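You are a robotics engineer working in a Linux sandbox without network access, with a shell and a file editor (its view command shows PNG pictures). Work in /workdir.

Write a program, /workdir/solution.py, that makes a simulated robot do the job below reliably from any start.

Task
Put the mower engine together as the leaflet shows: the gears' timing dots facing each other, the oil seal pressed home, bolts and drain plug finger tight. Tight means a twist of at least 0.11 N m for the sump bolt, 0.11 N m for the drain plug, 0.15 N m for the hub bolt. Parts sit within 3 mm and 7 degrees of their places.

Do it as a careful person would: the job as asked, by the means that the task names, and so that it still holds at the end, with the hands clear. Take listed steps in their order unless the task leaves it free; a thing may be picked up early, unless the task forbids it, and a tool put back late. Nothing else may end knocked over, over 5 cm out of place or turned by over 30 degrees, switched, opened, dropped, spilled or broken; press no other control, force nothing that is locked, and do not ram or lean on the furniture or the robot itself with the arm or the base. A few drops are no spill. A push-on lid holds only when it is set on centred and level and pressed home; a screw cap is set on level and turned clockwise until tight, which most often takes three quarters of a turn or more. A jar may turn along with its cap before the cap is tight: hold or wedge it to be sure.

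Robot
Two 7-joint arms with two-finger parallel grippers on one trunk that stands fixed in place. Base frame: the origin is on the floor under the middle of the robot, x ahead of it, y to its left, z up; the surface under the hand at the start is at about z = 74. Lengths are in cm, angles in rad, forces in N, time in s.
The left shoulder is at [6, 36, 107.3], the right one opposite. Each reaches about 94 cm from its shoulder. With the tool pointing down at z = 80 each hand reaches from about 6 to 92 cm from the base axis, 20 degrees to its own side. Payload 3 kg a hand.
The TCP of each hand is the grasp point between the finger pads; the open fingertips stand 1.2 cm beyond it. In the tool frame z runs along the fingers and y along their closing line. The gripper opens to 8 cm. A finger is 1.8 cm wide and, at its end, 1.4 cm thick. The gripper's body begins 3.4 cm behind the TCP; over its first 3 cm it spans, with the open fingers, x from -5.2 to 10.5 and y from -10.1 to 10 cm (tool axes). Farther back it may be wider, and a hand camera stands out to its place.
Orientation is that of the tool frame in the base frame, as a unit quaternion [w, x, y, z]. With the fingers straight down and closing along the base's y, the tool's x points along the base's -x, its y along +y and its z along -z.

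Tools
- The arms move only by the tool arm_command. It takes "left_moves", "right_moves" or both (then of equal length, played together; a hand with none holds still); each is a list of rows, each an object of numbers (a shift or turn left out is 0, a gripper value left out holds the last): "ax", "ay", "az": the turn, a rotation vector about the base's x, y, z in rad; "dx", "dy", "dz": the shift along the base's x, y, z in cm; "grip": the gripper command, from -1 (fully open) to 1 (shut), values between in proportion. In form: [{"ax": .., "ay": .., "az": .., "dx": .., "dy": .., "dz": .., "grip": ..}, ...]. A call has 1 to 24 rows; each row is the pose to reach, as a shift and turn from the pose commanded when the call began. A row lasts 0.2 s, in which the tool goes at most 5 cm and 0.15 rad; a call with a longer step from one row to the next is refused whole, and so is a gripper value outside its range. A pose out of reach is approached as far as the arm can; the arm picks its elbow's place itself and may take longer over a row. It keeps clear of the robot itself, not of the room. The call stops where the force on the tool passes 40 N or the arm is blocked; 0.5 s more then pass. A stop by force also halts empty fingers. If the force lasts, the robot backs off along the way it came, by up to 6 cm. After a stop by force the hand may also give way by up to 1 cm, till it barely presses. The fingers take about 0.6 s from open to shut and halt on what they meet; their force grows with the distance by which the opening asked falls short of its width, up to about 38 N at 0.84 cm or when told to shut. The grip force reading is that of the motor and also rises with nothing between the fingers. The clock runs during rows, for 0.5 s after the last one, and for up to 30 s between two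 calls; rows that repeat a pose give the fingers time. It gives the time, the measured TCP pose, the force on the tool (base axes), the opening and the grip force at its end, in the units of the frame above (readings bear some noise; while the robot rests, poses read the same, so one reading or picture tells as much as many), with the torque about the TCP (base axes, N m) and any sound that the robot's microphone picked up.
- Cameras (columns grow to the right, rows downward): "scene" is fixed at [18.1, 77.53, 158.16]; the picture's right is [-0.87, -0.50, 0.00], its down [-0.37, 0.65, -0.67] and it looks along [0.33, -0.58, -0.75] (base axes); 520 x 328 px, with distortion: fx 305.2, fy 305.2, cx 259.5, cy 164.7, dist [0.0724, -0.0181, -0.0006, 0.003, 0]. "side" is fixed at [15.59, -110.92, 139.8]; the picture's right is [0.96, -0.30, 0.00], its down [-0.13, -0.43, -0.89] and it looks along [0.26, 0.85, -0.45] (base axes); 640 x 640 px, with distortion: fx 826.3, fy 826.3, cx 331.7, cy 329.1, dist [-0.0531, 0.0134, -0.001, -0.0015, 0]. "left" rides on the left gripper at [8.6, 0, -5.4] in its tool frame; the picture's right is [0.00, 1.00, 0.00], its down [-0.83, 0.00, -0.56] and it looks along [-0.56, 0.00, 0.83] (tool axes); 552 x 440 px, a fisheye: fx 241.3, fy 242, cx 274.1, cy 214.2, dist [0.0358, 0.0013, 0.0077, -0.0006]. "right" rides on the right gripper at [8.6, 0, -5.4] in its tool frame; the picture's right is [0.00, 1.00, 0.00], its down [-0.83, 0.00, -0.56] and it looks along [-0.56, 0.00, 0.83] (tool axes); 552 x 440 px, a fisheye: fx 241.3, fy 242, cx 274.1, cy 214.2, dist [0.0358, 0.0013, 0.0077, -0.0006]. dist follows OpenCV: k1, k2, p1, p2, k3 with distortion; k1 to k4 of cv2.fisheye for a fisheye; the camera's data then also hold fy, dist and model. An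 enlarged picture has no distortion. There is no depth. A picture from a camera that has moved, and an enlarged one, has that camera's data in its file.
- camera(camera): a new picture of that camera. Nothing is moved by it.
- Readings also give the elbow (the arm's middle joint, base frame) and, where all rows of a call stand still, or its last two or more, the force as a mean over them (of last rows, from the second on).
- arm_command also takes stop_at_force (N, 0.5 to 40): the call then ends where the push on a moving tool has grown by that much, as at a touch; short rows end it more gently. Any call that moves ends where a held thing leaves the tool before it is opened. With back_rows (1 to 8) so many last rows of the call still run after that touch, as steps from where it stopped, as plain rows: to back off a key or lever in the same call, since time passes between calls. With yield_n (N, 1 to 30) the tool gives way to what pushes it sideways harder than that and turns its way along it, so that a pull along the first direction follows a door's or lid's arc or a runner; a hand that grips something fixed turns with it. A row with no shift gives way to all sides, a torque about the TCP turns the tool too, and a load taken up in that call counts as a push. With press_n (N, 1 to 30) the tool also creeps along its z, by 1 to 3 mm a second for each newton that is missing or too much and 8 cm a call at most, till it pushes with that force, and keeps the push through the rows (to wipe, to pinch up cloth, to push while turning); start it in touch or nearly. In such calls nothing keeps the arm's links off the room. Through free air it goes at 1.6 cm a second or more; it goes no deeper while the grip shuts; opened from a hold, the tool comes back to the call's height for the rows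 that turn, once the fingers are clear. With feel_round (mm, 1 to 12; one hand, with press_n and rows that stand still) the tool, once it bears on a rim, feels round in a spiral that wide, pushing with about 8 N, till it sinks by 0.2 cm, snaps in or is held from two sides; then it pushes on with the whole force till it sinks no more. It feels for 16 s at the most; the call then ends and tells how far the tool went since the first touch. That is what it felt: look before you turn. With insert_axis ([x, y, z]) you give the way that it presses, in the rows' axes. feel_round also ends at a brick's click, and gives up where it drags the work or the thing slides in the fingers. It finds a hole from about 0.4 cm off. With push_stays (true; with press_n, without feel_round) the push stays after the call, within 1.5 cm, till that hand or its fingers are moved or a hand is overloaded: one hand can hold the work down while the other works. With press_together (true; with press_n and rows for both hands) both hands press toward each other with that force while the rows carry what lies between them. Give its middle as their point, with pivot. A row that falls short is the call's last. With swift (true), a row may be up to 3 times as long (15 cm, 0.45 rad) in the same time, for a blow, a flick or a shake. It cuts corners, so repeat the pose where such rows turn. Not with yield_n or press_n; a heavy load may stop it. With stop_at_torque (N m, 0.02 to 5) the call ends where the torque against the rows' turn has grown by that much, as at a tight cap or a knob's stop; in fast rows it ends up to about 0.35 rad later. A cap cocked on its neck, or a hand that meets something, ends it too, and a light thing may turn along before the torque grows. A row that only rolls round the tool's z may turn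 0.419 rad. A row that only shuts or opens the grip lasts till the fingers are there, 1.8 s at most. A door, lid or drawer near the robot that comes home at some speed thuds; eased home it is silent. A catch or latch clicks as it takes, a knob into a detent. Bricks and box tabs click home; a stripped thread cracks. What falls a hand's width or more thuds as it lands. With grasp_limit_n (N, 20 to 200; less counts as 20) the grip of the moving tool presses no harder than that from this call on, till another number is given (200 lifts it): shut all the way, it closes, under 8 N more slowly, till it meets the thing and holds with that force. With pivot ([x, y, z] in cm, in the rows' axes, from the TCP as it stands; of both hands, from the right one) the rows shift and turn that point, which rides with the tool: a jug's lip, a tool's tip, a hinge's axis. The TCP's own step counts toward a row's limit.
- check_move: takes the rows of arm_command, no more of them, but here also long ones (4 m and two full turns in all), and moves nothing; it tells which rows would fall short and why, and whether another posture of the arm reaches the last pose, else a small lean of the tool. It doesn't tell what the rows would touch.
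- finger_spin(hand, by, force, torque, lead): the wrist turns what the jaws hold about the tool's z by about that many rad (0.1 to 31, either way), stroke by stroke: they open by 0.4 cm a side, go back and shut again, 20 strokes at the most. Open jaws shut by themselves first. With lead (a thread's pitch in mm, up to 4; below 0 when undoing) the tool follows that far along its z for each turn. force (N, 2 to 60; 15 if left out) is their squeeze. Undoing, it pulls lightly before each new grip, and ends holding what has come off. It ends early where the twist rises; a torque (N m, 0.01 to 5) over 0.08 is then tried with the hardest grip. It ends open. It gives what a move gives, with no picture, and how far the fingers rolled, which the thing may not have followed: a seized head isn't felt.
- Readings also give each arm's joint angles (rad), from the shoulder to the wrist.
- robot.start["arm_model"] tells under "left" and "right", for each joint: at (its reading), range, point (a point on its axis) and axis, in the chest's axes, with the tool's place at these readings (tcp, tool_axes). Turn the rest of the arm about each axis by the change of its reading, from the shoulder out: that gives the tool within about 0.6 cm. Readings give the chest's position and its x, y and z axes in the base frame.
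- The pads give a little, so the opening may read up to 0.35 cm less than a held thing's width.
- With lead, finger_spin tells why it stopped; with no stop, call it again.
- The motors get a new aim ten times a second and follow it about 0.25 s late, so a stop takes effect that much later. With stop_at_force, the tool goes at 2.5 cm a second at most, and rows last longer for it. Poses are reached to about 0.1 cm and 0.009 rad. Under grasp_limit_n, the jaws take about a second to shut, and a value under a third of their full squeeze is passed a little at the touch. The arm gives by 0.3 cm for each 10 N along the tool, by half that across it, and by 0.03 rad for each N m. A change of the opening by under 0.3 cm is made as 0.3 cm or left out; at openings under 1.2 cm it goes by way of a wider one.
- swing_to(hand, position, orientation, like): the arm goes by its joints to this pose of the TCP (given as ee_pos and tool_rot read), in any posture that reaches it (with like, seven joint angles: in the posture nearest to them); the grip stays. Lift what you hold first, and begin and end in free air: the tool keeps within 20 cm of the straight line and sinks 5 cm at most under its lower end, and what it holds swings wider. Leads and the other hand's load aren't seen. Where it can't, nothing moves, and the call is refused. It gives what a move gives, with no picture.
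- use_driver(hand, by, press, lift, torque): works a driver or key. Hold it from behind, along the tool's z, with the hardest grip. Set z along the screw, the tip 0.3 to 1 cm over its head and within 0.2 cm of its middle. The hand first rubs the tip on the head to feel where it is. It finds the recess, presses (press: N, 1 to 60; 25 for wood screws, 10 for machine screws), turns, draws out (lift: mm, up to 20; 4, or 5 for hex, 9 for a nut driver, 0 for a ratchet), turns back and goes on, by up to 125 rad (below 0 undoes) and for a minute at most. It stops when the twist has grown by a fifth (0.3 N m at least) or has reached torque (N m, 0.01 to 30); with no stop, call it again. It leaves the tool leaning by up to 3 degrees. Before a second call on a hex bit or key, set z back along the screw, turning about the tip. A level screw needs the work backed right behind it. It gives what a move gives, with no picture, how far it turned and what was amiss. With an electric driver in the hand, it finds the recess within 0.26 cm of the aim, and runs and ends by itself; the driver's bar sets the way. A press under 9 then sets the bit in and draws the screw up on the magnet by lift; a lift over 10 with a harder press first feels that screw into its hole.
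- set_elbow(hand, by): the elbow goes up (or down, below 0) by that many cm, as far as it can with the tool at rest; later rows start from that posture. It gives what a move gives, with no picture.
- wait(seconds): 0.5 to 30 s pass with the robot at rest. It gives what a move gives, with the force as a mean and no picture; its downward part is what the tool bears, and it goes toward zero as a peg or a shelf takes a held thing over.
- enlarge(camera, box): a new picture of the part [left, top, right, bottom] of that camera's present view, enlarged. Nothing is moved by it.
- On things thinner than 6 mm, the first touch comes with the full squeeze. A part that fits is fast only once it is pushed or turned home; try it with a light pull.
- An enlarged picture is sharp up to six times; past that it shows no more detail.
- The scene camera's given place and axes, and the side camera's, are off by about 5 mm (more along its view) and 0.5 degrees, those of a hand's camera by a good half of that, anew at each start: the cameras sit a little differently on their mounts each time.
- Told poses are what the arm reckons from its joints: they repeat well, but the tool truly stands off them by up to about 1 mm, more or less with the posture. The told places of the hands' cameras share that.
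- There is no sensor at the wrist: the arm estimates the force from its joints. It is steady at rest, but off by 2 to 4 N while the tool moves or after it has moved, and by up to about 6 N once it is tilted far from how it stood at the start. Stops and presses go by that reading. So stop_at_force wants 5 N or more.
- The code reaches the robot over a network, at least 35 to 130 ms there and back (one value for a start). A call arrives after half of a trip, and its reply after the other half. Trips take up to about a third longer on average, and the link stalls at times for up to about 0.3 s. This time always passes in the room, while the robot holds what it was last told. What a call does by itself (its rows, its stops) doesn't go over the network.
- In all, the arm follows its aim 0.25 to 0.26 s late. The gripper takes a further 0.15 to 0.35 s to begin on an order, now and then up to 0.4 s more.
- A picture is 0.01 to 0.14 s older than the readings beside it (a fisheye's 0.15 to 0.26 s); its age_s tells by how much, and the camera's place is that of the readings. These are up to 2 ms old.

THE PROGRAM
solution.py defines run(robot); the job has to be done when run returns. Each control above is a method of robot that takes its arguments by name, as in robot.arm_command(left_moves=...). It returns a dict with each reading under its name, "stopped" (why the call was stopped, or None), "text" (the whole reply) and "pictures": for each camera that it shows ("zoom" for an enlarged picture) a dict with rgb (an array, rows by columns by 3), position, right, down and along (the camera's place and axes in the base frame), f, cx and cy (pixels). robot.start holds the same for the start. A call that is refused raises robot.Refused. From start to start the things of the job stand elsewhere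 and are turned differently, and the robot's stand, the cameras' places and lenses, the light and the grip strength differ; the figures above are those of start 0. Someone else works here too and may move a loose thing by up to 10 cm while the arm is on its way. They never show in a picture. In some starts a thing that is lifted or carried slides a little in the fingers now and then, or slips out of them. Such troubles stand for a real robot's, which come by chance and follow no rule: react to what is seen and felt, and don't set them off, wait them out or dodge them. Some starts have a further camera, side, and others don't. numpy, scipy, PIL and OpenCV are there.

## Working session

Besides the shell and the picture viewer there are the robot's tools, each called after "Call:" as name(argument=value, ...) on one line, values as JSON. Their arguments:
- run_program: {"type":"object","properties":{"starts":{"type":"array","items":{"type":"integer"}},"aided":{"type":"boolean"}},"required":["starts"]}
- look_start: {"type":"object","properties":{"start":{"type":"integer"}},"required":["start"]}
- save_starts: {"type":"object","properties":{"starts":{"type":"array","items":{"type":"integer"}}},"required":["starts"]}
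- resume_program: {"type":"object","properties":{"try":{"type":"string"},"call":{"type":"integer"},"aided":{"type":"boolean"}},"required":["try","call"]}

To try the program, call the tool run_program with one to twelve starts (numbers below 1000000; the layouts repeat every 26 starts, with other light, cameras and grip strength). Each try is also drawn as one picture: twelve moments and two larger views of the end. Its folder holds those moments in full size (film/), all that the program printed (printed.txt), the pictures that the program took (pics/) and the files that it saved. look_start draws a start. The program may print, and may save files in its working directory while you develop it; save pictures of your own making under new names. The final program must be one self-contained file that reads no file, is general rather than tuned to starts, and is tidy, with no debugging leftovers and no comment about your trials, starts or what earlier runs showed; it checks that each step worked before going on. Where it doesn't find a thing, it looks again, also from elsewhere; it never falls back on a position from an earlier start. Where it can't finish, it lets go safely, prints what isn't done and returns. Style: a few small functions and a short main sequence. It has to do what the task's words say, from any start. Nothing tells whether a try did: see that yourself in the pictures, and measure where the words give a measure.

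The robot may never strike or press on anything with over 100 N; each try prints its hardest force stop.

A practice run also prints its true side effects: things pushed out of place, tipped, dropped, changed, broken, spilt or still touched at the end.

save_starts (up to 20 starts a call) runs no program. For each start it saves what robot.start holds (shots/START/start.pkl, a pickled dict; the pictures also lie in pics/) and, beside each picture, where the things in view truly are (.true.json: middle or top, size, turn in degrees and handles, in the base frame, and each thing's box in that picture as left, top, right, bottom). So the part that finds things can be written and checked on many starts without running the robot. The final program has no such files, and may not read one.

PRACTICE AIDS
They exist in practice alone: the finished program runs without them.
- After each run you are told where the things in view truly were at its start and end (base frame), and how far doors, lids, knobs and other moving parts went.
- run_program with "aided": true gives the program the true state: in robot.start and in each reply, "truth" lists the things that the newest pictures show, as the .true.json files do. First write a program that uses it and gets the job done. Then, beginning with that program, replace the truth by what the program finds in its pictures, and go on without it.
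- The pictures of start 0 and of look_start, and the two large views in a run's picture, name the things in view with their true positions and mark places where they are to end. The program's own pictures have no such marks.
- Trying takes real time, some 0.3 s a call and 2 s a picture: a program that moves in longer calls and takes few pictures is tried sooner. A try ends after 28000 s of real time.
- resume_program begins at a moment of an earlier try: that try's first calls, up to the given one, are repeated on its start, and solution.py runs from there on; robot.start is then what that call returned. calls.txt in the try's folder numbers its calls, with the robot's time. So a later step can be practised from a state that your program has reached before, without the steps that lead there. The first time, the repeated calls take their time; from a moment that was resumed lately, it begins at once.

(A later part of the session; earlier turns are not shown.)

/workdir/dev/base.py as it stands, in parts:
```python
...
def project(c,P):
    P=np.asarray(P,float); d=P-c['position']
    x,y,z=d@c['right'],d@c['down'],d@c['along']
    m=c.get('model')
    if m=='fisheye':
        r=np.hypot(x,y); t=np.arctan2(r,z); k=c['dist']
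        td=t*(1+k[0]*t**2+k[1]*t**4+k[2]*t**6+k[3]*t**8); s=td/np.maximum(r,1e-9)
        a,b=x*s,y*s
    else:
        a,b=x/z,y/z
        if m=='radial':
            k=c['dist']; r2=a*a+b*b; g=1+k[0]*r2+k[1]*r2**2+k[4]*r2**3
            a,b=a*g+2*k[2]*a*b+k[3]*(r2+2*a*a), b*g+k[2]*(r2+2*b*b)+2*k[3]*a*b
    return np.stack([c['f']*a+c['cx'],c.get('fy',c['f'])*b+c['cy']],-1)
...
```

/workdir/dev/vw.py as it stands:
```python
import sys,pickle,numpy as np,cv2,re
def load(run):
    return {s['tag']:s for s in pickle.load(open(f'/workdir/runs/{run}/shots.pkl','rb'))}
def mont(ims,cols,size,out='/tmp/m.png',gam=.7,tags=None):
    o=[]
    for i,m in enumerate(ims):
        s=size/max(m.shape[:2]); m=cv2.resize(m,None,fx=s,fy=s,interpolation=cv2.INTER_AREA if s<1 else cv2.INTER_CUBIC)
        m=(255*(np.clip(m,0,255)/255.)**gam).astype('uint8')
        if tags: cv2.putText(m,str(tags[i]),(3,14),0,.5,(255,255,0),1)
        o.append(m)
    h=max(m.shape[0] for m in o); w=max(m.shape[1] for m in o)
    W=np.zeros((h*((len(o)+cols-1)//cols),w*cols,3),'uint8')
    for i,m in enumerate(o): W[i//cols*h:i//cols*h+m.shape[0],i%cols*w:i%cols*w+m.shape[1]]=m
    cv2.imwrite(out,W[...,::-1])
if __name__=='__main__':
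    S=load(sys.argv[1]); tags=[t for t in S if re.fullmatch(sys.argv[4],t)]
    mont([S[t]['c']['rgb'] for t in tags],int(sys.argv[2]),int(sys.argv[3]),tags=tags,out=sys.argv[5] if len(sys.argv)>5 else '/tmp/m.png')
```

```bash
mkdir -p /workdir/src; cd /workdir/src; cat > a_geometry.py <<'E'
"""Assemble the mower engine in the order of its leaflet.

Every part is a small model made of upright prisms. The models are fitted to the edges in the hand
cameras' pictures, and the same prisms keep the hands clear of the bench. Lengths are in cm.
"""
import functools
import itertools
import math

import cv2
import numpy as np
from scipy.spatial.transform import Rotation

inv = np.linalg.inv
norm = np.linalg.norm
rad = math.radians
X, Y, Z = np.eye(3)


# ------------------------------------------------------------------------------------- geometry

def turn(vector):
    return Rotation.from_rotvec(vector).as_matrix()


def pose(place=(0, 0, 0), axes=np.eye(3)):
    frame = np.eye(4)
    frame[:3, :3], frame[:3, 3] = axes, place
    return frame


def flat(x, y, z=0., yaw=0.):
    return pose((x, y, z), turn(yaw * Z))


def shifted(frame, shift):
    return pose(frame[:3, 3] + shift, frame[:3, :3])


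def turned(frame, vector, centre):
    """The frame turned by a rotation vector about a point."""
    rotation = turn(vector)
    return pose(centre + rotation @ (frame[:3, 3] - centre), rotation @ frame[:3, :3])


def carry(frame, points):
    return np.asarray(points) @ frame[:3, :3].T + frame[:3, 3]


def rotation_between(start, end):
    return Rotation.from_matrix(end[:3, :3] @ start[:3, :3].T).as_rotvec()


def heading(vector):
    return math.atan2(vector[1], vector[0])


def wrap(angle, period=2 * math.pi):
    return (angle + period / 2) % period - period / 2


def unit(vectors):
    return vectors / (norm(vectors, axis=-1, keepdims=True) + 1e-12)


def tilt_of(frame):
    return math.acos(np.clip(frame[2, 2], -1, 1))


def hull(circles, steps):
    angles = (np.arange(steps) + .5) * 2 * math.pi / steps
    ring = np.c_[np.cos(angles), np.sin(angles)]
    points = (circles[:, None, :2] + circles[:, None, 2:] * ring).reshape(-1, 2)
    return cv2.convexHull(points.astype('f4'))[:, 0].astype(float)


class Prism:
    """An upright solid over the hull of circles (x, y, r); with a wall thickness it is hollow."""

    def __init__(self, circles, low, high, wall=None, seen='top bottom side'):
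        self.circles = np.array(circles, float).reshape(-1, 3)
        self.low, self.high, self.wall, self.seen = low, high, wall, seen
        corners = hull(self.circles, 24)
        sides = np.roll(corners, -1, 0) - corners
        self.normals = unit(np.c_[sides[:, 1], -sides[:, 0]])
        self.offsets = (self.circles[:, :2] @ self.normals.T + self.circles[:, 2:]).max(0)
        self.middle = (corners.min(0) + corners.max(0)) / 2
        self.radius = norm(corners - self.middle, axis=1).max()

    def beside(self, points):
        """Level distance from the outer outline."""
        if len(self.circles) == 1:
            return norm(points[..., :2] - self.circles[0, :2], axis=-1) - self.circles[0, 2]
        return (points[..., :2] @ self.normals.T - self.offsets).max(-1)

    def distance(self, points):
        side = self.beside(points)
        if self.wall:
            side = np.maximum(side, -side - self.wall)
        end = np.maximum(points[..., 2] - self.high, self.low - points[..., 2])
        return np.hypot(np.maximum(side, 0), np.maximum(end, 0)) + np.minimum(np.maximum(side, end), 0)

    def hides(self, points, eye, skin=.025):
        ray = eye - points
        planes = np.r_[np.c_[self.normals, 0 * self.offsets], [Z, -Z]]
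        room = np.r_[self.offsets, self.high, -self.low] - skin - points @ planes.T
        rate = ray @ planes.T + 1e-12
        enter = np.where(rate < 0, room / rate, 0).max(1, initial=0)
        leave = np.where(rate > 0, room / rate, 1).min(1, initial=1)
        hidden = enter < leave
        if self.wall:
            ends = points + np.stack([enter, leave])[..., None] * ray
            hidden &= self.beside(ends).max(0) > skin - self.wall
        return hidden

    def outlines(self, spacing):
        """Points along the outer and the inner outline, with normals that point into the air."""
        for inset, sign in ((0, 1), (self.wall, -1))[:2 if self.wall else 1]:
            corners = hull(self.circles - [0, 0, inset], 96)
            corners = np.r_[corners, corners[:1]]
            length = np.r_[0, np.cumsum(norm(np.diff(corners, axis=0), axis=1))]
            count = max(16, int(length[-1] / spacing))
            at = (np.arange(count) + .5) * length[-1] / count
            point, ahead, behind = (np.c_[np.interp(at + d, length, corners[:, 0]),
                                          np.interp(at + d, length, corners[:, 1]), 0 * at] for d in (0, .02, -.02))
            yield point, sign * np.cross(unit(ahead - behind), Z)


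def disc(radius, low, high, bore=0, at=(0, 0), **options):
    return Prism([(*at, radius)], low, high, radius - bore if bore else None, **options)


def box(x0, x1, y0, y1, low, high, **options):
    return Prism([(x, y, 0) for x in (x0, x1) for y in (y0, y1)], low, high, **options)


def hexagon(width, low, high, at=(0, 0), **options):
    corners = [(at[0] + width / 3 ** .5 * math.sin(a), at[1] + width / 3 ** .5 * math.cos(a), 0)
               for a in np.arange(6) * math.pi / 3]
    return Prism(corners, low, high, **options)


class Model:
    """A union of prisms, with the edges that a camera can see on it."""

    def __init__(self, prisms, spacing=.15):
        self.prisms, self.spacing = prisms, spacing
        self.height = max(prism.high for prism in prisms)
        self.radius = max(norm(prism.middle) + prism.radius for prism in prisms)

    def distance(self, points):
        return np.min([prism.distance(points) for prism in self.prisms], 0)

    def hides(self, points, eye):
        return np.any([prism.hides(points, eye) for prism in self.prisms], 0)

    @functools.cached_property
    def creases(self):
        found = [np.zeros((0, 9))]
        for prism in self.prisms:
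            for point, normal in prism.outlines(self.spacing):
                for name, z, inward in (('top', prism.high, -Z), ('bottom', prism.low, Z)):
                    if name in prism.seen:
                        edge = point + z * Z
                        bare = self.distance(edge + .03 * (normal + inward)) > 0
                        found.append(np.c_[edge, np.cross(Z, normal), edge - .1 * normal][bare])
        return np.concatenate(found)

    def edges(self, eye):
        """Rows of (point, tangent, a spot on the material beside it) that are visible from eye."""
        found = [self.creases]
        for prism in self.prisms:
            x, y, radius = prism.circles[0]
            away = math.hypot(eye[0] - x, eye[1] - y)
            if 'side' in prism.seen and len(prism.circles) == 1 and away > 1.5 * radius:
                heights = np.arange(prism.low + self.spacing / 2, prism.high, self.spacing)
                for sign in (-1, 1):
                    angle = heading((eye[0] - x, eye[1] - y)) + sign * math.acos(radius / away)
                    normal = np.array([math.cos(angle), math.sin(angle), 0])
                    edge = np.array([x, y, 0]) + radius * normal + heights[:, None] * Z
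                    bare = self.distance(edge + .03 * normal) > 0
                    found.append(np.c_[edge, np.tile(Z, (len(edge), 1)), edge - .15 * normal][bare])
        found = np.concatenate(found)
        return found[~self.hides(found[:, :3], eye)]

    def skin(self, spacing):
        """Points spread over the outer surface."""
        found = []
        for prism in self.prisms:
            rim = next(prism.outlines(spacing))[0]
            rim = np.r_[rim, np.c_[prism.circles[:, :2], 0 * prism.circles[:, 2]]]
            heights = np.linspace(prism.low, prism.high, 2 + int((prism.high - prism.low) / spacing))
            found += [rim + z * Z for z in heights]
            axis = np.arange(-prism.radius, prism.radius, spacing)
            lid = np.array([(*(prism.middle + (x, y)), 0) for x in axis for y in axis])
            found += [lid[prism.beside(lid) < 0] + z * Z for z in (prism.low, prism.high)]
        return np.concatenate(found)
E
cat > c_vision.py <<'E'


# --------------------------------------------------------------------------------------- vision

class View:
    """One picture with its camera; mount is the correction of the camera's told place."""

    def __init__(self, picture, mount, screens=()):
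        self.lens, self.rgb, self.screens = picture, picture.get('rgb'), list(screens)
        u, _, v = np.linalg.svd(np.c_[picture['right'], picture['down'], picture['along']])
        self.told = pose(picture['position'], u @ v)
        self.set_mount(mount)

    def set_mount(self, mount):
        self.mount = np.array(mount, float)
        self.frame = self.told @ pose(mount[:3], turn(mount[3:]))
        self.eye = self.frame[:3, 3]

    def pixels(self, points):
        x, y, z = np.moveaxis((points - self.eye) @ self.frame[:3, :3], -1, 0)
        if self.lens.get('model') == 'fisheye':
            off = np.hypot(x, y) + 1e-9
            angle = np.arctan2(off, z)
            gain = angle * np.polyval([*self.lens['dist'][::-1], 1], angle ** 2) / off
        else:
            gain = 1 / np.maximum(z, .1)
        return np.stack([self.lens['f'] * gain * x + self.lens['cx'],
                         self.lens.get('fy', self.lens['f']) * gain * y + self.lens['cy']], -1)

    def scale(self, point):
        """Pixels per cm at a point."""
        return self.lens['f'] / max(2., (point - self.eye) @ self.frame[:3, 2])

    def covers(self, pixels, border=3):
        return ((pixels > border) & (pixels < np.array(self.rgb.shape[1::-1]) - 1 - border)).all(-1)

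    def sees(self, points, screens=()):
        clear = self.covers(self.pixels(points))
        for model, frame in (*self.screens, *screens):
            back = inv(frame)
            clear[clear] = ~model.hides(carry(back, points[clear]), carry(back, self.eye))
        return clear

    @functools.cached_property
    def tones(self):
        return cv2.GaussianBlur(np.sqrt(self.rgb.astype('f4') + 4), (0, 0), 1.1)

    def sample(self, pixels):
        grid = pixels.astype('f4').reshape(len(pixels), -1, 2)
        return cv2.remap(self.tones, grid, None, cv2.INTER_LINEAR, borderMode=cv2.BORDER_REPLICATE).reshape(
            *pixels.shape[:-1], 3)

    @functools.cached_property
    def slopes(self):
        return [cv2.Sobel(self.tones, -1, *order, scale=1 / 8) for order in ((1, 0), (0, 1))]

    @functools.cached_property
    def grain(self):
        """The slope of the tones that noise alone gives."""
        return max(.02, float(np.percentile(norm(self.slopes[0][::3, ::3], axis=-1), 45)))

    @functools.cached_property
    def edge_maps(self):
        """How clearly each pixel lies on an edge, for eight directions of the edge's normal."""
        dx, dy = self.slopes
        xx, xy, yy = ((a * b).sum(-1) for a, b in ((dx, dx), (dx, dy), (dy, dy)))
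        across = [np.sqrt(np.maximum(0, xx * math.cos(a) ** 2 + xy * math.sin(2 * a) + yy * math.sin(a) ** 2))
                  for a in np.arange(8) * math.pi / 8]
        excess = np.stack([across[k] - 1.5 * across[k - 4] for k in range(8)], -1) - 1.5 * self.grain
        return (255 * np.tanh(np.maximum(excess, 0) / (.05 + 2 * self.grain))).astype('u1')

    def model_edges(self, model, frame, screens):
        """The visible edge points of a model, their pixel normals and spots on its material."""
        edges = model.edges(carry(inv(frame), self.eye))
        edges = edges[self.sees(carry(frame, edges[:, :3]), screens)]
        points = carry(frame, edges[:, :3])
        along = self.pixels(carry(frame, edges[:, :3] + .01 * edges[:, 3:6])) - self.pixels(points)
        return points, unit(along[:, ::-1] * [1, -1]), carry(frame, edges[:, 6:])

    def match(self, pixels, normals, reach):
        """For each pixel, how far along its normal the likeliest edge lies, and whether there is one."""
        steps = np.arange(-math.ceil(reach) - 2, math.ceil(reach) + 3.)
        profile = self.sample(pixels[:, None] + normals[:, None] * steps[:, None])
        slope, steps = norm(profile[:, 2:] - profile[:, :-2], axis=-1) / 2, steps[2:-2]
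        before, here, after = slope[:, :-2], slope[:, 1:-1], slope[:, 2:]
        peak = (here >= before) & (here > after) & (here > .02 + 2.5 * self.grain)
        best = np.argmax(peak * np.sqrt(here) * np.exp(-1.2 * (steps / reach) ** 2), 1)
        rows = np.arange(len(pixels)), best
        fraction = (before - after)[rows] / np.minimum(2 * (before - 2 * here + after)[rows], -1e-6)
        return steps[best] + np.clip(fraction, -.5, .5), peak[rows]


def search(model, views, frames, shifts, step, screens=()):
    """Edge scores of the model, for each of the frames under each of the shifts."""
    scores, counts = np.zeros((2, len(frames), len(shifts)))
    for view in views:
        width = 1 + 2 * int(.6 * step * view.scale(frames[0][:3, 3]))
        maps = cv2.dilate(view.edge_maps, cv2.getStructuringElement(cv2.MORPH_ELLIPSE, (width, width)))
        for k, frame in enumerate(frames):
            points, normals, _ = view.model_edges(model, frame, screens)
            some = slice(None, None, 1 + len(points) // 160)
            pixels = view.pixels(points[some] + shifts[:, None])
            inside = view.covers(pixels)
            u, v = np.moveaxis((pixels + .5).astype(int) * inside[..., None], -1, 0)
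            way = np.round(np.arctan2(normals[some, 1], normals[some, 0]) * 8 / math.pi).astype(int) % 8
            scores[k] += (maps[v, u, way] * inside).sum(1) / 255
            counts[k] += inside.sum(1)
    return scores / np.maximum(counts, 1 + .6 * counts.max())


def refine(model, views, frame, slack, reach=.3, screens=(), axes=np.eye(3), centre=(0, 0, 0)):
    """Fit a model's pose to the pictures' edges; returns the pose and the share of edges that fit.

    slack is the spread of shift and turn (about centre) along the given axes. Six more numbers
    set the cameras' mount free as well.
    """
    slack = np.r_[slack, np.zeros(12 - len(slack))]
    free, mount, middle = np.flatnonzero(slack), views[0].mount, carry(frame, centre)

    def state(x):
        for view in views if slack[6:].any() else ():
            view.set_mount(mount + x[6:])
        return shifted(turned(frame, axes @ x[3:6], middle), axes @ x[:3])

    x, share = np.zeros(12), 0.
    for spread in np.geomspace(reach, .05, 3 + int(reach / .1)).tolist() + [.05]:
        now, pairs, total = state(x), [], 0
        for view in views:
            points, normals, _ = view.model_edges(model, now, screens)
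            total += len(points)
            if len(points):
                width, pixels = max(2., spread * view.scale(middle)), view.pixels(points)
                offset, found = view.match(pixels, normals, width)
                goals = (pixels * normals).sum(1) + offset
                pairs.append((view, carry(inv(now), points[found]), normals[found], goals[found], .3 * width))

        def misses(x):
            now = state(x)
            return np.concatenate([((view.pixels(carry(now, points)) * normals).sum(1) - goals) / sigma
                                   for view, points, normals, goals, sigma in pairs])

        if sum(len(pair[1]) for pair in pairs) < 12:
            return frame, 0.
        miss, prior = misses(x), x[free] / slack[free]
        rates = np.array([(misses(x + 1e-3 * slack * (np.arange(12) == k)) - miss) / 1e-3 for k in free]).T
        step = np.zeros(len(free))
        for _ in range(6):
            weighted = rates.T * .3 / (1 + (miss + rates @ step) ** 2) ** 1.5
            step = -np.linalg.solve(weighted @ rates + np.eye(len(free)), weighted @ miss + prior)
        x[free] += step * slack[free]
        share = np.exp(-(miss + rates @ step) ** 2 / 8).sum() / total
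    return state(x), share
E
cat > /workdir/dev/lib.py <<'E'
"""dev: load all src modules into one namespace + drawing helpers"""
import sys,glob,pickle,re,time
sys.path.insert(0,'/workdir/dev')
for f in sorted(glob.glob('/workdir/src/[a-y]_*.py')):
    exec(compile(open(f).read(),f,'exec'),globals())
from vw import load,mont
np.set_printoptions(precision=3,suppress=True,linewidth=170)
def qpose(s): q=s['q']; return pose(s['p'],Rotation.from_quat([q[1],q[2],q[3],q[0]]).as_matrix())
def overlay(view,items,screens=(),crop=None,size=None):
    im=view.rgb.copy()
    allp=[]
    k=1 if crop is None else 2
    im=cv2.resize(im,None,fx=k,fy=k,interpolation=cv2.INTER_CUBIC)
    for model,T in items:
        P,n,_=view.model_edges(model,T,screens)
        if not len(P): continue
        px=view.pixels(P); off,ok=view.match(px,n,max(2,.05*view.scale(T[:3,3]))); allp.append(px)
        for u,o,f in zip(px,off,ok):
            u=(u+.5)*k-.5
            cv2.circle(im,(int(u[0]*16),int(u[1]*16)),12,(0,255,0) if f and abs(o)<max(1,.025*view.scale(T[:3,3])) else (255,0,255),-1,cv2.LINE_AA,4)
    if crop is not None and allp:
        p=np.concatenate(allp)*k; c=(p.min(0)+p.max(0))/2; h=(p.max(0)-p.min(0)).max()/2*crop+10
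        im=cv2.getRectSubPix(im,(int(2*h),int(2*h)),tuple(map(float,c)))
    return im
def show(T): return f'{T[:3,3]} yaw {np.degrees(heading(T[:3,0])):.2f} axis {T[:3,2]}'
E
cat > b_models.py <<'E'


# --------------------------------------------------------------------------------------- models
# The bench frame has its origin on the bench top under the crankshaft; the cylinder points along x.

BOLT_HOLES = [(-8.03, -4.90), (4.29, -4.81), (4.50, 8.965), (-6.30, 7.866)]
DOWEL_HOLES = [(-1.924, -6.307), (-.872, 11.05)]
CAM, GOVERNOR, STRAINER = (0, 5.4), (-5.01, 4.04), (-5.39, -2.40)
WALL = [(0, 0, 5.8), (*CAM, 5.1), (*GOVERNOR, 3.3), (*STRAINER, 2.9)]

CASE = Model([Prism(WALL, .6, 8, .8, seen='top')]
             + [disc(.95, .6, 8, .435, at, seen='top') for at in BOLT_HOLES]
             + [disc(1., .6, 8, .53, at, seen='top') for at in DOWEL_HOLES]
             + [disc(1.25, 7, 13.9, seen='side'), disc(1.1, 13.9, 18.0, seen='side'), disc(.96, 18, 18.15, .62, seen='top')], .25)
E
cat > /workdir/dev/v1.py <<'E'
from lib import *
for run,h in (('005_start0','left'),('010_start0','right')):
    S=load(run); t0=time.time()
    V=[View(s['c'],np.zeros(6)) for t,s in S.items() if t.startswith('case') and t.endswith('_0')]
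    T,q=refine(CASE,V,flat(53,2.6,74.2),[1,1,1,0,0,.05]+[.4]*3+[.008]*3,reach=.8)
    print(h,len(V),show(T),q,V[0].mount[:3],np.degrees(V[0].mount[3:]),time.time()-t0,[round(v.grain,3) for v in V])
    np.save(f'/tmp/cal_{h}.npy',np.r_[V[0].mount,T.ravel()])
    mont([overlay(v,[(CASE,T)]) for v in V[:6]],3,552,out=f'/tmp/m_{h}.png')
E
cd ../dev; python3 v1.py
```

```text
left 12 [52.971  2.733 73.921] yaw -0.01 axis [0. 0. 1.] 0.7806428306814204 [ 0.247 -0.285  0.3  ] [ 0.198  0.032 -0.162] 0.9377720355987549 [0.025, 0.033, 0.036, 0.054, 0.051, 0.046, 0.03, 0.032, 0.052, 0.046, 0.051, 0.034]
right 5 [53.002  2.766 73.995] yaw -0.16 axis [0. 0. 1.] 0.6508554111017288 [-0.027 -0.119 -0.079] [-0.138  0.043  0.05 ] 0.32285046577453613 [0.035, 0.053, 0.054, 0.048, 0.04]
```

View /tmp/m_left.png

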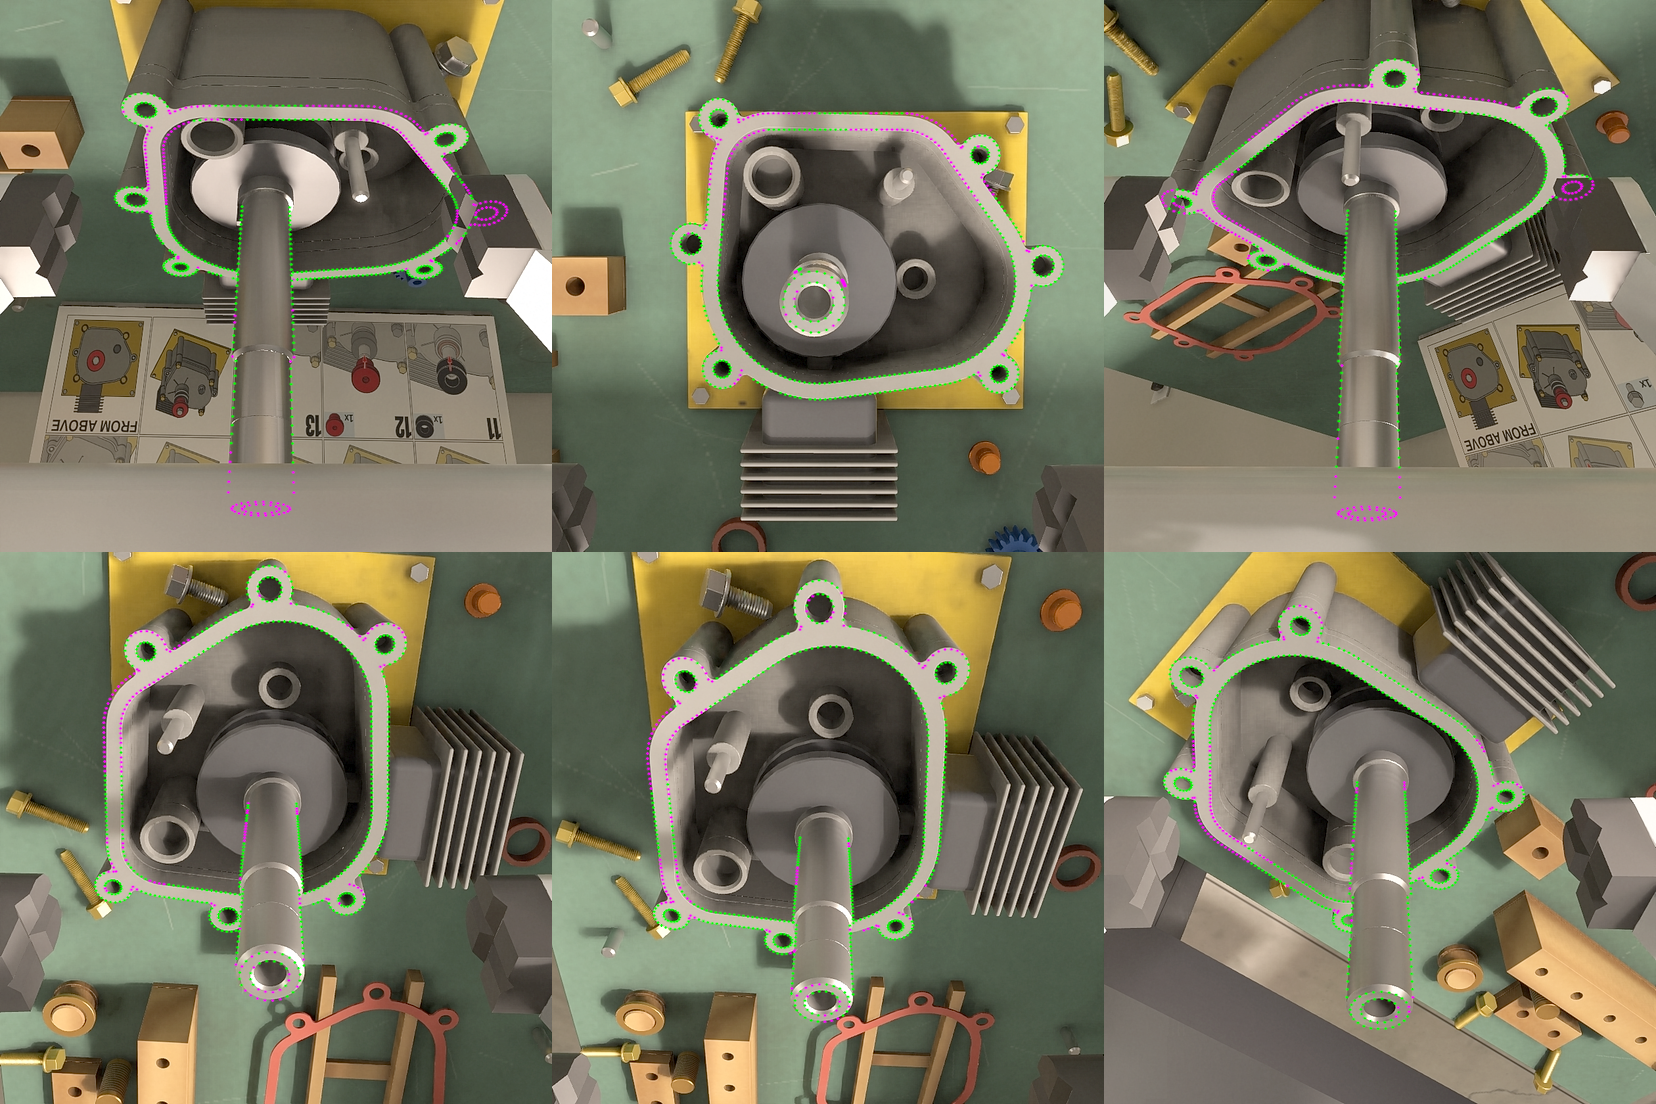

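```bash
cd /workdir/dev; cat > shape.py <<'E'
from lib import *
from scipy.spatial import cKDTree
def views(run,rx,h=None):
    S=load(run); out=[]
    for t,s in S.items():
        if re.fullmatch(rx,t):
            v=View(s['c'],np.load(f'/tmp/cal_{s["h"]}.npy')[:6]); v.tag=t; v.tool=qpose(s); v.open=s['open']; out.append(v)
    return out
def bench(h): return np.load(f'/tmp/cal_{h}.npy')[6:].reshape(4,4)
def shapefit(build,p0,V,T,slack,reach=(.3,.2,.12,.08,.05,.05),screens=(),fixed=()):
    """build(dict)->Model; fits the dict's numbers and the pose together"""
    keys=[k for k in p0 if k not in fixed]; p=dict(p0); slack=np.array(slack,float); fr=np.flatnonzero(slack)
    for R in reach:
        M=build(p); rows=[]
        for v in V:
            P,n,_=v.model_edges(M,T,screens)
            if len(P)<3: continue
            px=v.pixels(P); sc=v.scale(T[:3,3]); w=max(2,R*sc); off,ok=v.match(px,n,w)
            rows.append((v,P[ok],n[ok],px[ok],off[ok],.3*w))
        J=[]
        for k in keys:
            M2=build({**p,k:p[k]+.02}); col=[]
            for v,P,n,px,off,s in rows:
                P2=v.model_edges(M2,T,screens)[0]
                if not len(P) or not len(P2): col.append(np.zeros(len(P))); continue
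                d,i=cKDTree(P2).query(P)
                col.append(np.where(d<.08,((v.pixels(P2[i])-px)*n).sum(1),0)/.02/s)
            J.append(np.concatenate(col))
        for k in fr:
            e=np.zeros(6); e[k]=1e-3; T2=shifted(turned(T,e[3:],T[:3,3]),e[:3])
            J.append(np.concatenate([((v.pixels(carry(T2@inv(T),P))-px)*n).sum(1)/1e-3/s for v,P,n,px,off,s in rows]))
        J=np.array(J).T; r=-np.concatenate([o/s for *_,o,s in rows]); d=np.zeros(J.shape[1])
        pri=np.diag(np.r_[np.full(len(keys),1/.1**2),1/slack[fr]**2])
        for _ in range(8):
            w=1/(1+(r+J@d)**2)**1.5; H=(J.T*w)@J+pri; d=-np.linalg.solve(H,(J.T*w)@r)
        for k,x in zip(keys,d): p[k]+=x
        e=np.zeros(6); e[fr]=d[len(keys):]; T=shifted(turned(T,e[3:],T[:3,3]),e[:3])
    sd=np.sqrt(np.diag(np.linalg.inv(H)))
    print({k:round(float(p[k]),3) for k in p},'weak:',[k for k,s in zip(keys,sd) if s>.015],show(T))
    return p,T
E
cat > v2.py <<'E'
from shape import *
V=views('005_start0',r'case\d+_[0-3]'); T=bench('left')
print(len(V))
def build(p):
    return Model([Prism([(0,0,p['r0']),(0,5.4,p['r1']),(p['gx'],p['gy'],p['r2']),(p['sx'],p['sy'],p['r3'])],.6,8,p['w'],seen='top')]
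             + [disc(p['rb'], .6, 8, p['bb'], at, seen='top') for at in BOLT_HOLES]
             + [disc(p['rd'], .6, 8, p['bd'], at, seen='top') for at in DOWEL_HOLES]
             + [disc(p['c1'], 7, 13.9, seen='side'), disc(p['c2'], 13.9, 18.0, seen='side'), disc(p['c3'], 18, p['top'], p['c4'], seen='top')
             ,disc(p['so'],0,p['sz'],p['si'],STRAINER,seen='top'),disc(p['co'],0,p['cz'],p['ci'],CAM,seen='top')
             ,box(p['x0'],p['x1'],p['y0'],p['y1'],0,p['pz'],seen='top')], .08)
p,T=shapefit(build,dict(r0=5.8,r1=5.1,r2=3.3,r3=2.9,gx=-5.01,gy=4.04,sx=-5.39,sy=-2.4,w=.8,rb=.95,bb=.435,rd=1,bd=.53,c1=1.25,c2=1.1,c3=.96,c4=.62,top=18.15,so=1.44,si=1.18,sz=7.2,co=1.12,ci=.8,cz=4.04,x0=-10.15,x1=8.4,y0=-8.4,y1=12.75,pz=.5),V[::2],T,[1,1,1,0,0,.1],reach=(.2,.12,.08,.05))
mont([overlay(v,[(build(p),T)]) for v in V[4:28:4]],3,552)
E
python3 v2.py
```

```text
48
{'r0': 5.792, 'r1': 5.073, 'r2': 3.251, 'r3': 2.987, 'gx': -4.94, 'gy': 4.016, 'sx': -5.372, 'sy': -2.391, 'w': 0.781, 'rb': 0.983, 'bb': 0.434, 'rd': 0.987, 'bd': 0.527, 'c1': 1.254, 'c2': 1.102, 'c3': 0.957, 'c4': 0.607, 'top': 18.14, 'so': 1.441, 'si': 1.169, 'sz': 7.228, 'co': 1.134, 'ci': 0.696, 'cz': 3.999, 'x0': -10.182, 'x1': 8.371, 'y0': -8.381, 'y1': 12.769, 'pz': 0.582} weak: [] [52.969  2.744 73.919] yaw 0.01 axis [0. 0. 1.]
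```

View /tmp/m.png

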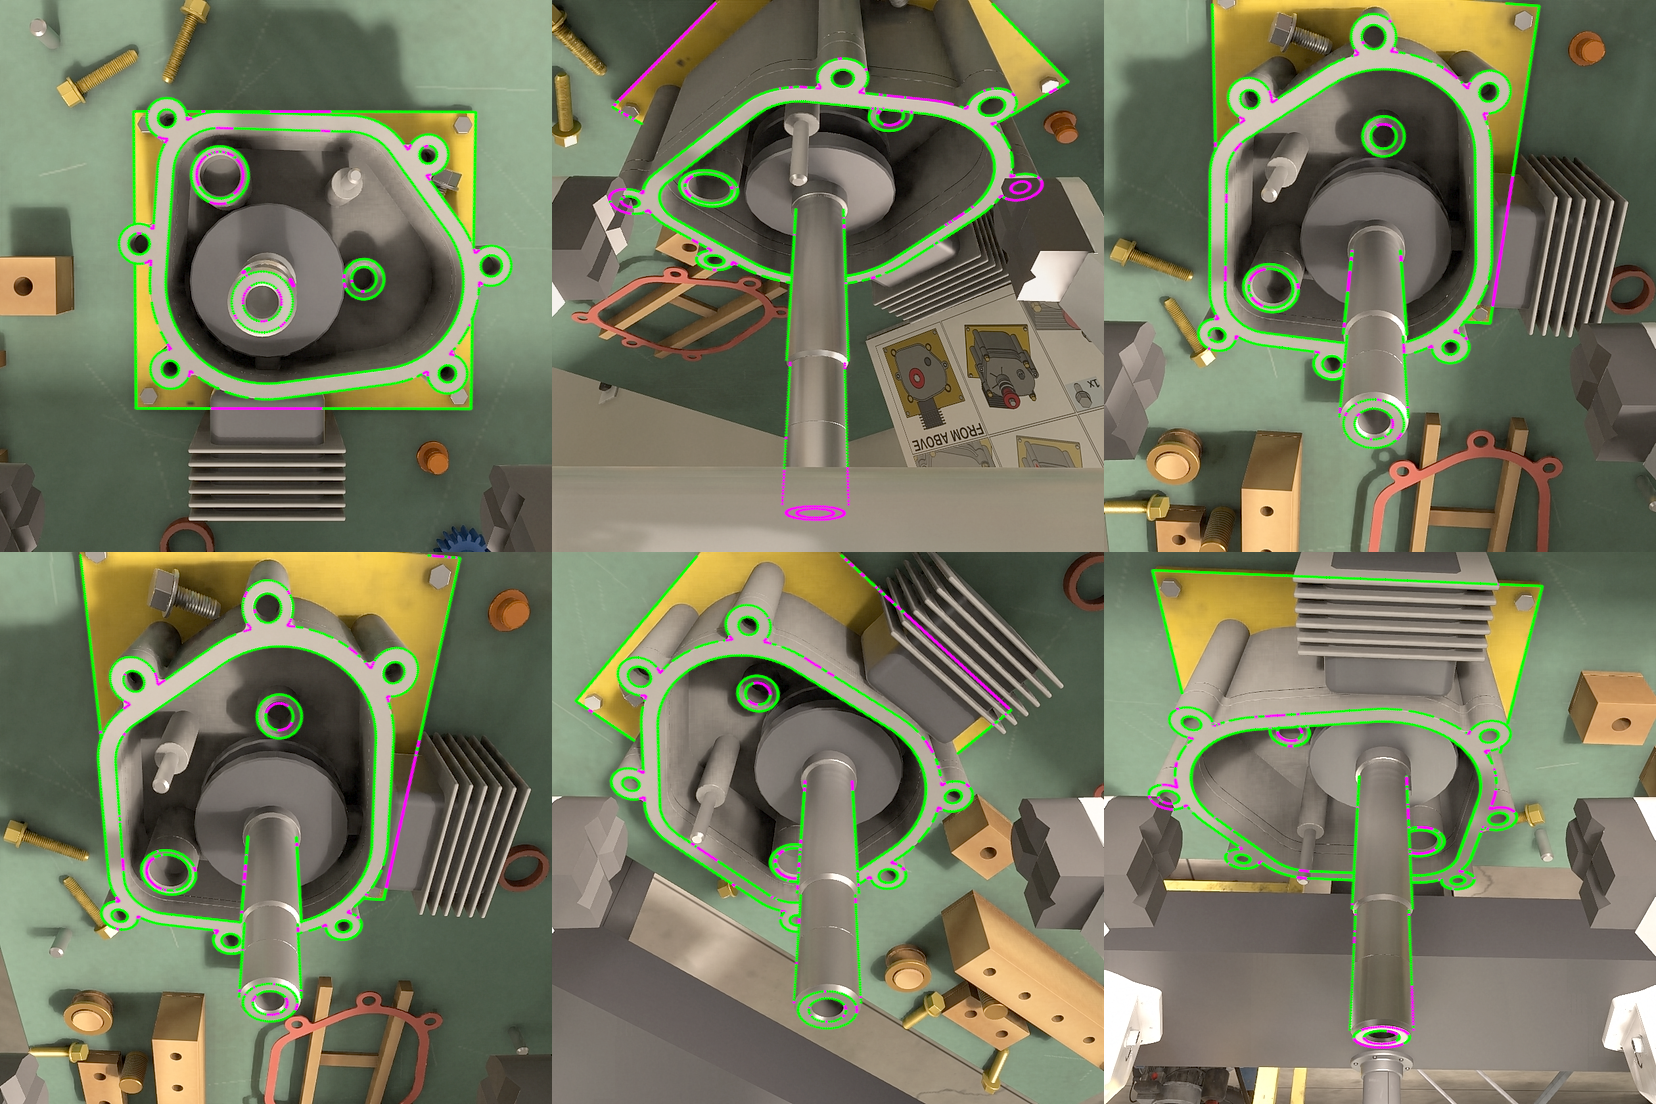

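```bash
cd /workdir/dev; python3 -c "
from vw import *
for r in ('005_start0','006_start0','007_start0','009_start0'): print([t for t in load(r) if not t.endswith('full')])
"; python3 vw.py 005_start0 4 480 '(cover|hub|pulley|sump|drive).*\d_\d'
```

```text
['case0_0', 'case0_1', 'case0_2', 'case0_3', 'case0_4', 'case1_0', 'case1_1', 'case1_2', 'case1_3', 'case1_4', 'case2_0', 'case2_1', 'case2_2', 'case2_3', 'case2_4', 'case3_0', 'case3_1', 'case3_2', 'case3_3', 'case3_4', 'case4_0', 'case4_1', 'case4_2', 'case4_3', 'case4_4', 'case5_0', 'case5_1', 'case5_2', 'case5_3', 'case5_4', 'case6_0', 'case6_1', 'case6_2', 'case6_3', 'case6_4', 'case7_0', 'case7_1', 'case7_2', 'case7_3', 'case7_4', 'case8_0', 'case8_1', 'case8_2', 'case8_3', 'case8_4', 'case9_0', 'case9_1', 'case9_2', 'case9_3', 'case9_4', 'case10_0', 'case10_1', 'case10_2', 'case10_3', 'case10_4', 'case11_0', 'case11_1', 'case11_2', 'case11_3', 'case11_4', 'gov0_0', 'gov1_0', 'gov2_0', 'spool0_0', 'spool1_0', 'spool2_0', 'pulley0_0', 'pulley1_0', 'pulley2_0', 'crank0_0', 'crank1_0', 'crank2_0', 'hub0_0', 'hub1_0', 'hub2_0', 'cam0_0', 'cam1_0', 'cam2_0', 'cover0_0', 'cover1_0', 'cover2_0', 'fing-1_-1', 'fing-1_1', 'fing0_-1', 'fing0_1', 'fing0.6_-1', 'fing0.6_1', 'fing1_-1', 'fing1_1', 'other0_0', 'other0_1', 'other1_0', 'other1_1', 'other2_0', 'other2_1', 'other3_0', 'other3_1', 'other4_0', 'other4_1']
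['fleft8_0', 'fleft8_1', 'fleft4_0', 'fleft4_1', 'fleft2_0', 'fleft0_0', 'fright8_0', 'fright8_1', 'fright4_0', 'fright4_1', 'fright2_0', 'fright0_0', 'other0_0', 'other0_1', 'other1_0', 'other1_1', 'other2_0', 'other2_1', 'other3_0', 'other3_1', 'pre_0', 'pre2_0', 'held_0', 'over_0', 'down_0', 'after_0']
['cam_pre_0', 'cam_held_0', 'cam_over_0', 'cam_down_0', 'cam_after_0', 'governor gear_pre_0', 'governor gear_held_0', 'governor gear_over_0', 'governor gear_down_0', 'governor gear_after_0', 'spool_pre_0', 'spool_held_0', 'spool_over_0', 'spool_down_0', 'spool_after_0', 'strainer_pre_0', 'strainer_held_0', 'strainer_over_0', 'strainer_down_0', 'strainer_after_0', 'washer_pre_0', 'washer_held_0', 'washer_over_0', 'washer_down_0', 'washer_after_0', 'dowel_pre_0', 'dowel_held_0', 'dowel_over_0', 'dowel_down_0', 'dowel_after_0', 'dowel2_pre_0', 'dowel2_held_0', 'dowel2_over_0', 'dowel2_down_0', 'dowel2_after_0']
['cam_pre_0', 'cam_held_0', 'cam_over_0', 'cam_down_0', 'cam_after_0', 'governor gear_pre_0', 'governor gear_held_0', 'governor gear_over_0', 'governor gear_down_0', 'governor gear_after_0', 'spool_pre_0', 'spool_held_0', 'spool_over_0', 'spool_down_0', 'spool_after_0', 'strainer_pre_0', 'strainer_held_0', 'strainer_over_0', 'strainer_down_0', 'strainer_after_0', 'washer_pre_0', 'washer_held_0', 'washer_over_0', 'washer_down_0', 'washer_after_0', 'dowel_pre_0', 'dowel_held_0', 'dowel_over_0', 'dowel_down_0', 'dowel_after_0', 'dowel2_pre_0', 'dowel2_held_0', 'dowel2_over_0', 'dowel2_down_0', 'dowel2_after_0']
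```

View /tmp/m.png

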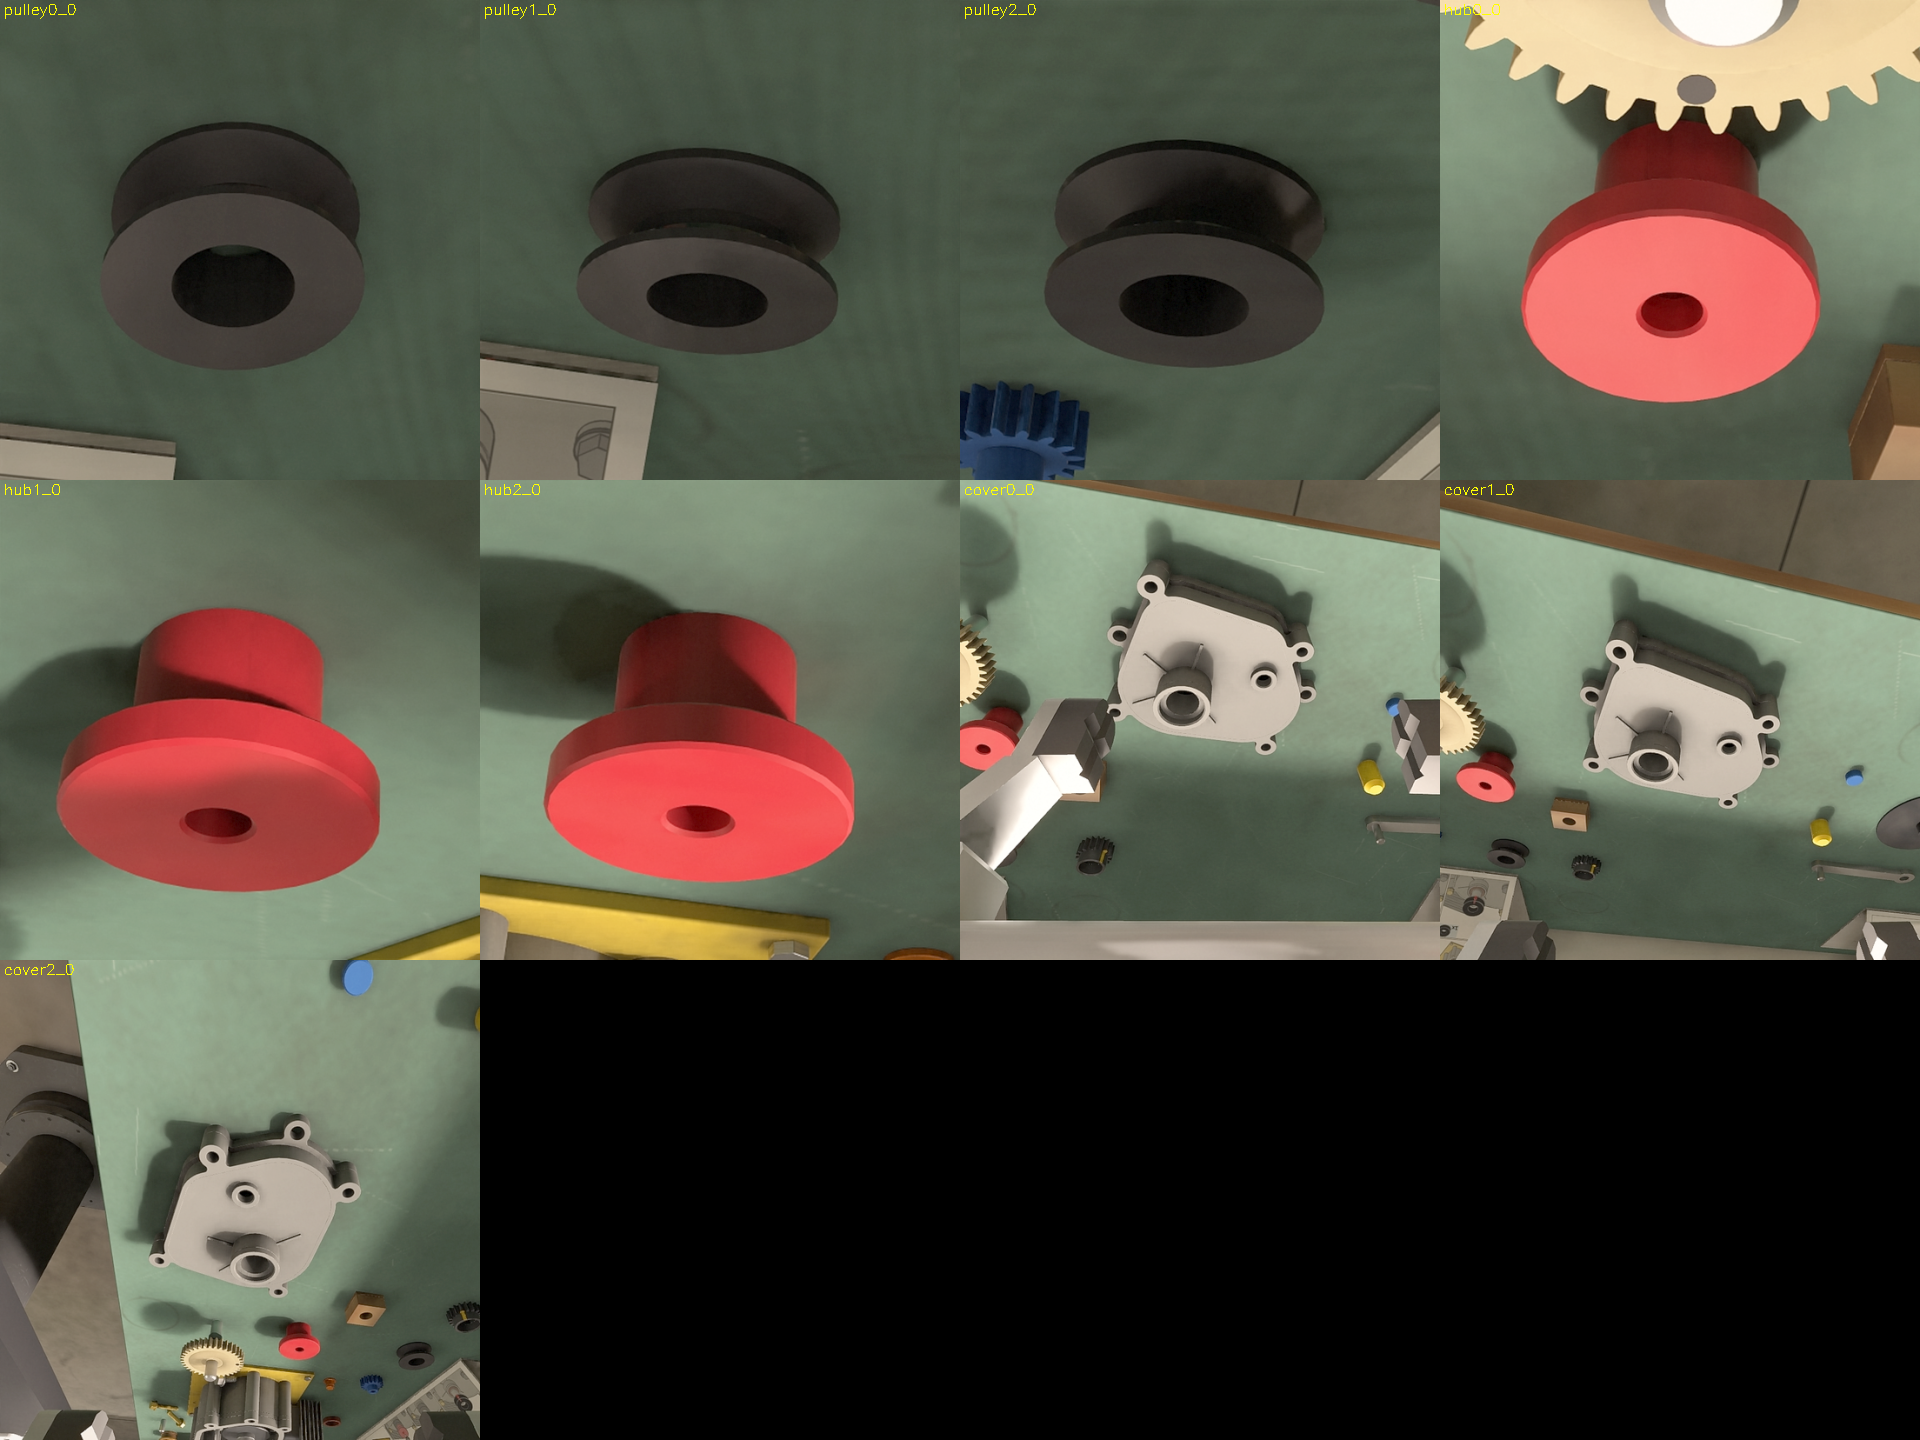

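```bash
cd /workdir/dev; sed -i 's/^WALL = .*/WALL = [(0, 0, 5.79), (*CAM, 5.08), (*GOVERNOR, 3.18), (*STRAINER, 2.98)]/; s/disc(.95, .6, 8, .435/disc(.985, .6, 8, .435/; s/disc(1., .6, 8, .53/disc(.985, .6, 8, .53/; s/Prism(WALL, .6, 8, .8,/Prism(WALL, .6, 8, .78,/' ../src/b_models.py
cat > v3.py <<'E'
from shape import *
V=views('005_start0',r'case\d+_0')
T,q=refine(CASE,V,bench('left'),[1,1,1,0,0,.05]+[.4]*3+[.008]*3,reach=.2); print(show(T),q,V[0].mount); np.save('/tmp/cal_left.npy',np.r_[V[0].mount,T.ravel()])
V=views('010_start0',r'case\d+_0|leaf._0')
T,q=refine(CASE,V,bench('right'),[1,1,1,0,0,.05]+[.4]*3+[.008]*3,reach=.2); print(show(T),q,V[0].mount); np.save('/tmp/cal_right.npy',np.r_[V[0].mount,T.ravel()])
def build(p):
    return Model([Prism([(x,y,r+p['dw']) for x,y,r in WALL],0,p['deck'],seen='top')]
             + [disc(p['rb'], 0, p['ear'], p['bb'], at, seen='top') for at in BOLT_HOLES]
             + [disc(p['rd'], 0, p['dz'], p['bd'], at, seen='top') for at in DOWEL_HOLES]
             + [disc(p['ro'], 2.8, p['top'],p['ri'], seen='top side'), disc(1.8, 2.8, p['seat'],p['bore'], seen='top')
             ,disc(p['po'],2.8,p['pz'],p['pi'],(p['px'],p['py']),seen='top')], .08)
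p=dict(dw=0,deck=2.8,rb=.985,ear=2.8,bb=.5,rd=.985,dz=1.,bd=.55,ro=2.25,top=5.3,ri=1.7,seat=4.4,bore=1.3,po=1.05,pz=3.3,pi=.65,px=-3.1,py=5.8)
V=views('005_start0',r'cover\d_0')+views('010_start0','cover_pre_0')
M=build(p); g=np.array([(x,y,0) for x in np.arange(-2,2,.2) for y in np.arange(-2,2,.2)])
F=[flat(47.35,42.76,73.92,rad(a)) for a in np.arange(-20,0,1.)]
sc=search(M,V,F,g,.2); i,j=np.unravel_index(sc.argmax(),sc.shape); T=shifted(F[i],g[j]); print(sc.max(),show(T))
p,T=shapefit(build,p,V,T,[1,1,0,0,0,.1],reach=(.4,.3,.3,.2,.12,.08,.05))
mont([overlay(v,[(build(p),T)],crop=1.1) for v in V],2,800)
E
python3 v3.py
```

```text
[52.973  2.743 73.918] yaw -0.06 axis [0. 0. 1.] 0.87342619834051 [ 0.277 -0.322  0.305  0.002 -0.    -0.002]
[52.995  2.777 74.011] yaw -0.17 axis [0. 0. 1.] 0.7109483638317543 [-0.016 -0.09  -0.104 -0.001  0.     0.001]
0.8203843913803145 [47.35 42.76 73.92] yaw -10.00 axis [0. 0. 1.]
{'dw': 0.1, 'deck': 2.526, 'rb': 0.98, 'ear': 2.958, 'bb': 0.453, 'rd': 0.976, 'dz': 1.054, 'bd': 0.537, 'ro': 2.179, 'top': 5.281, 'ri': 1.767, 'seat': 4.648, 'bore': 1.269, 'po': 0.89, 'pz': 3.291, 'pi': 0.884, 'px': -3.079, 'py': 5.884} weak: [] [47.367 42.683 73.92 ] yaw -10.28 axis [0. 0. 1.]
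```

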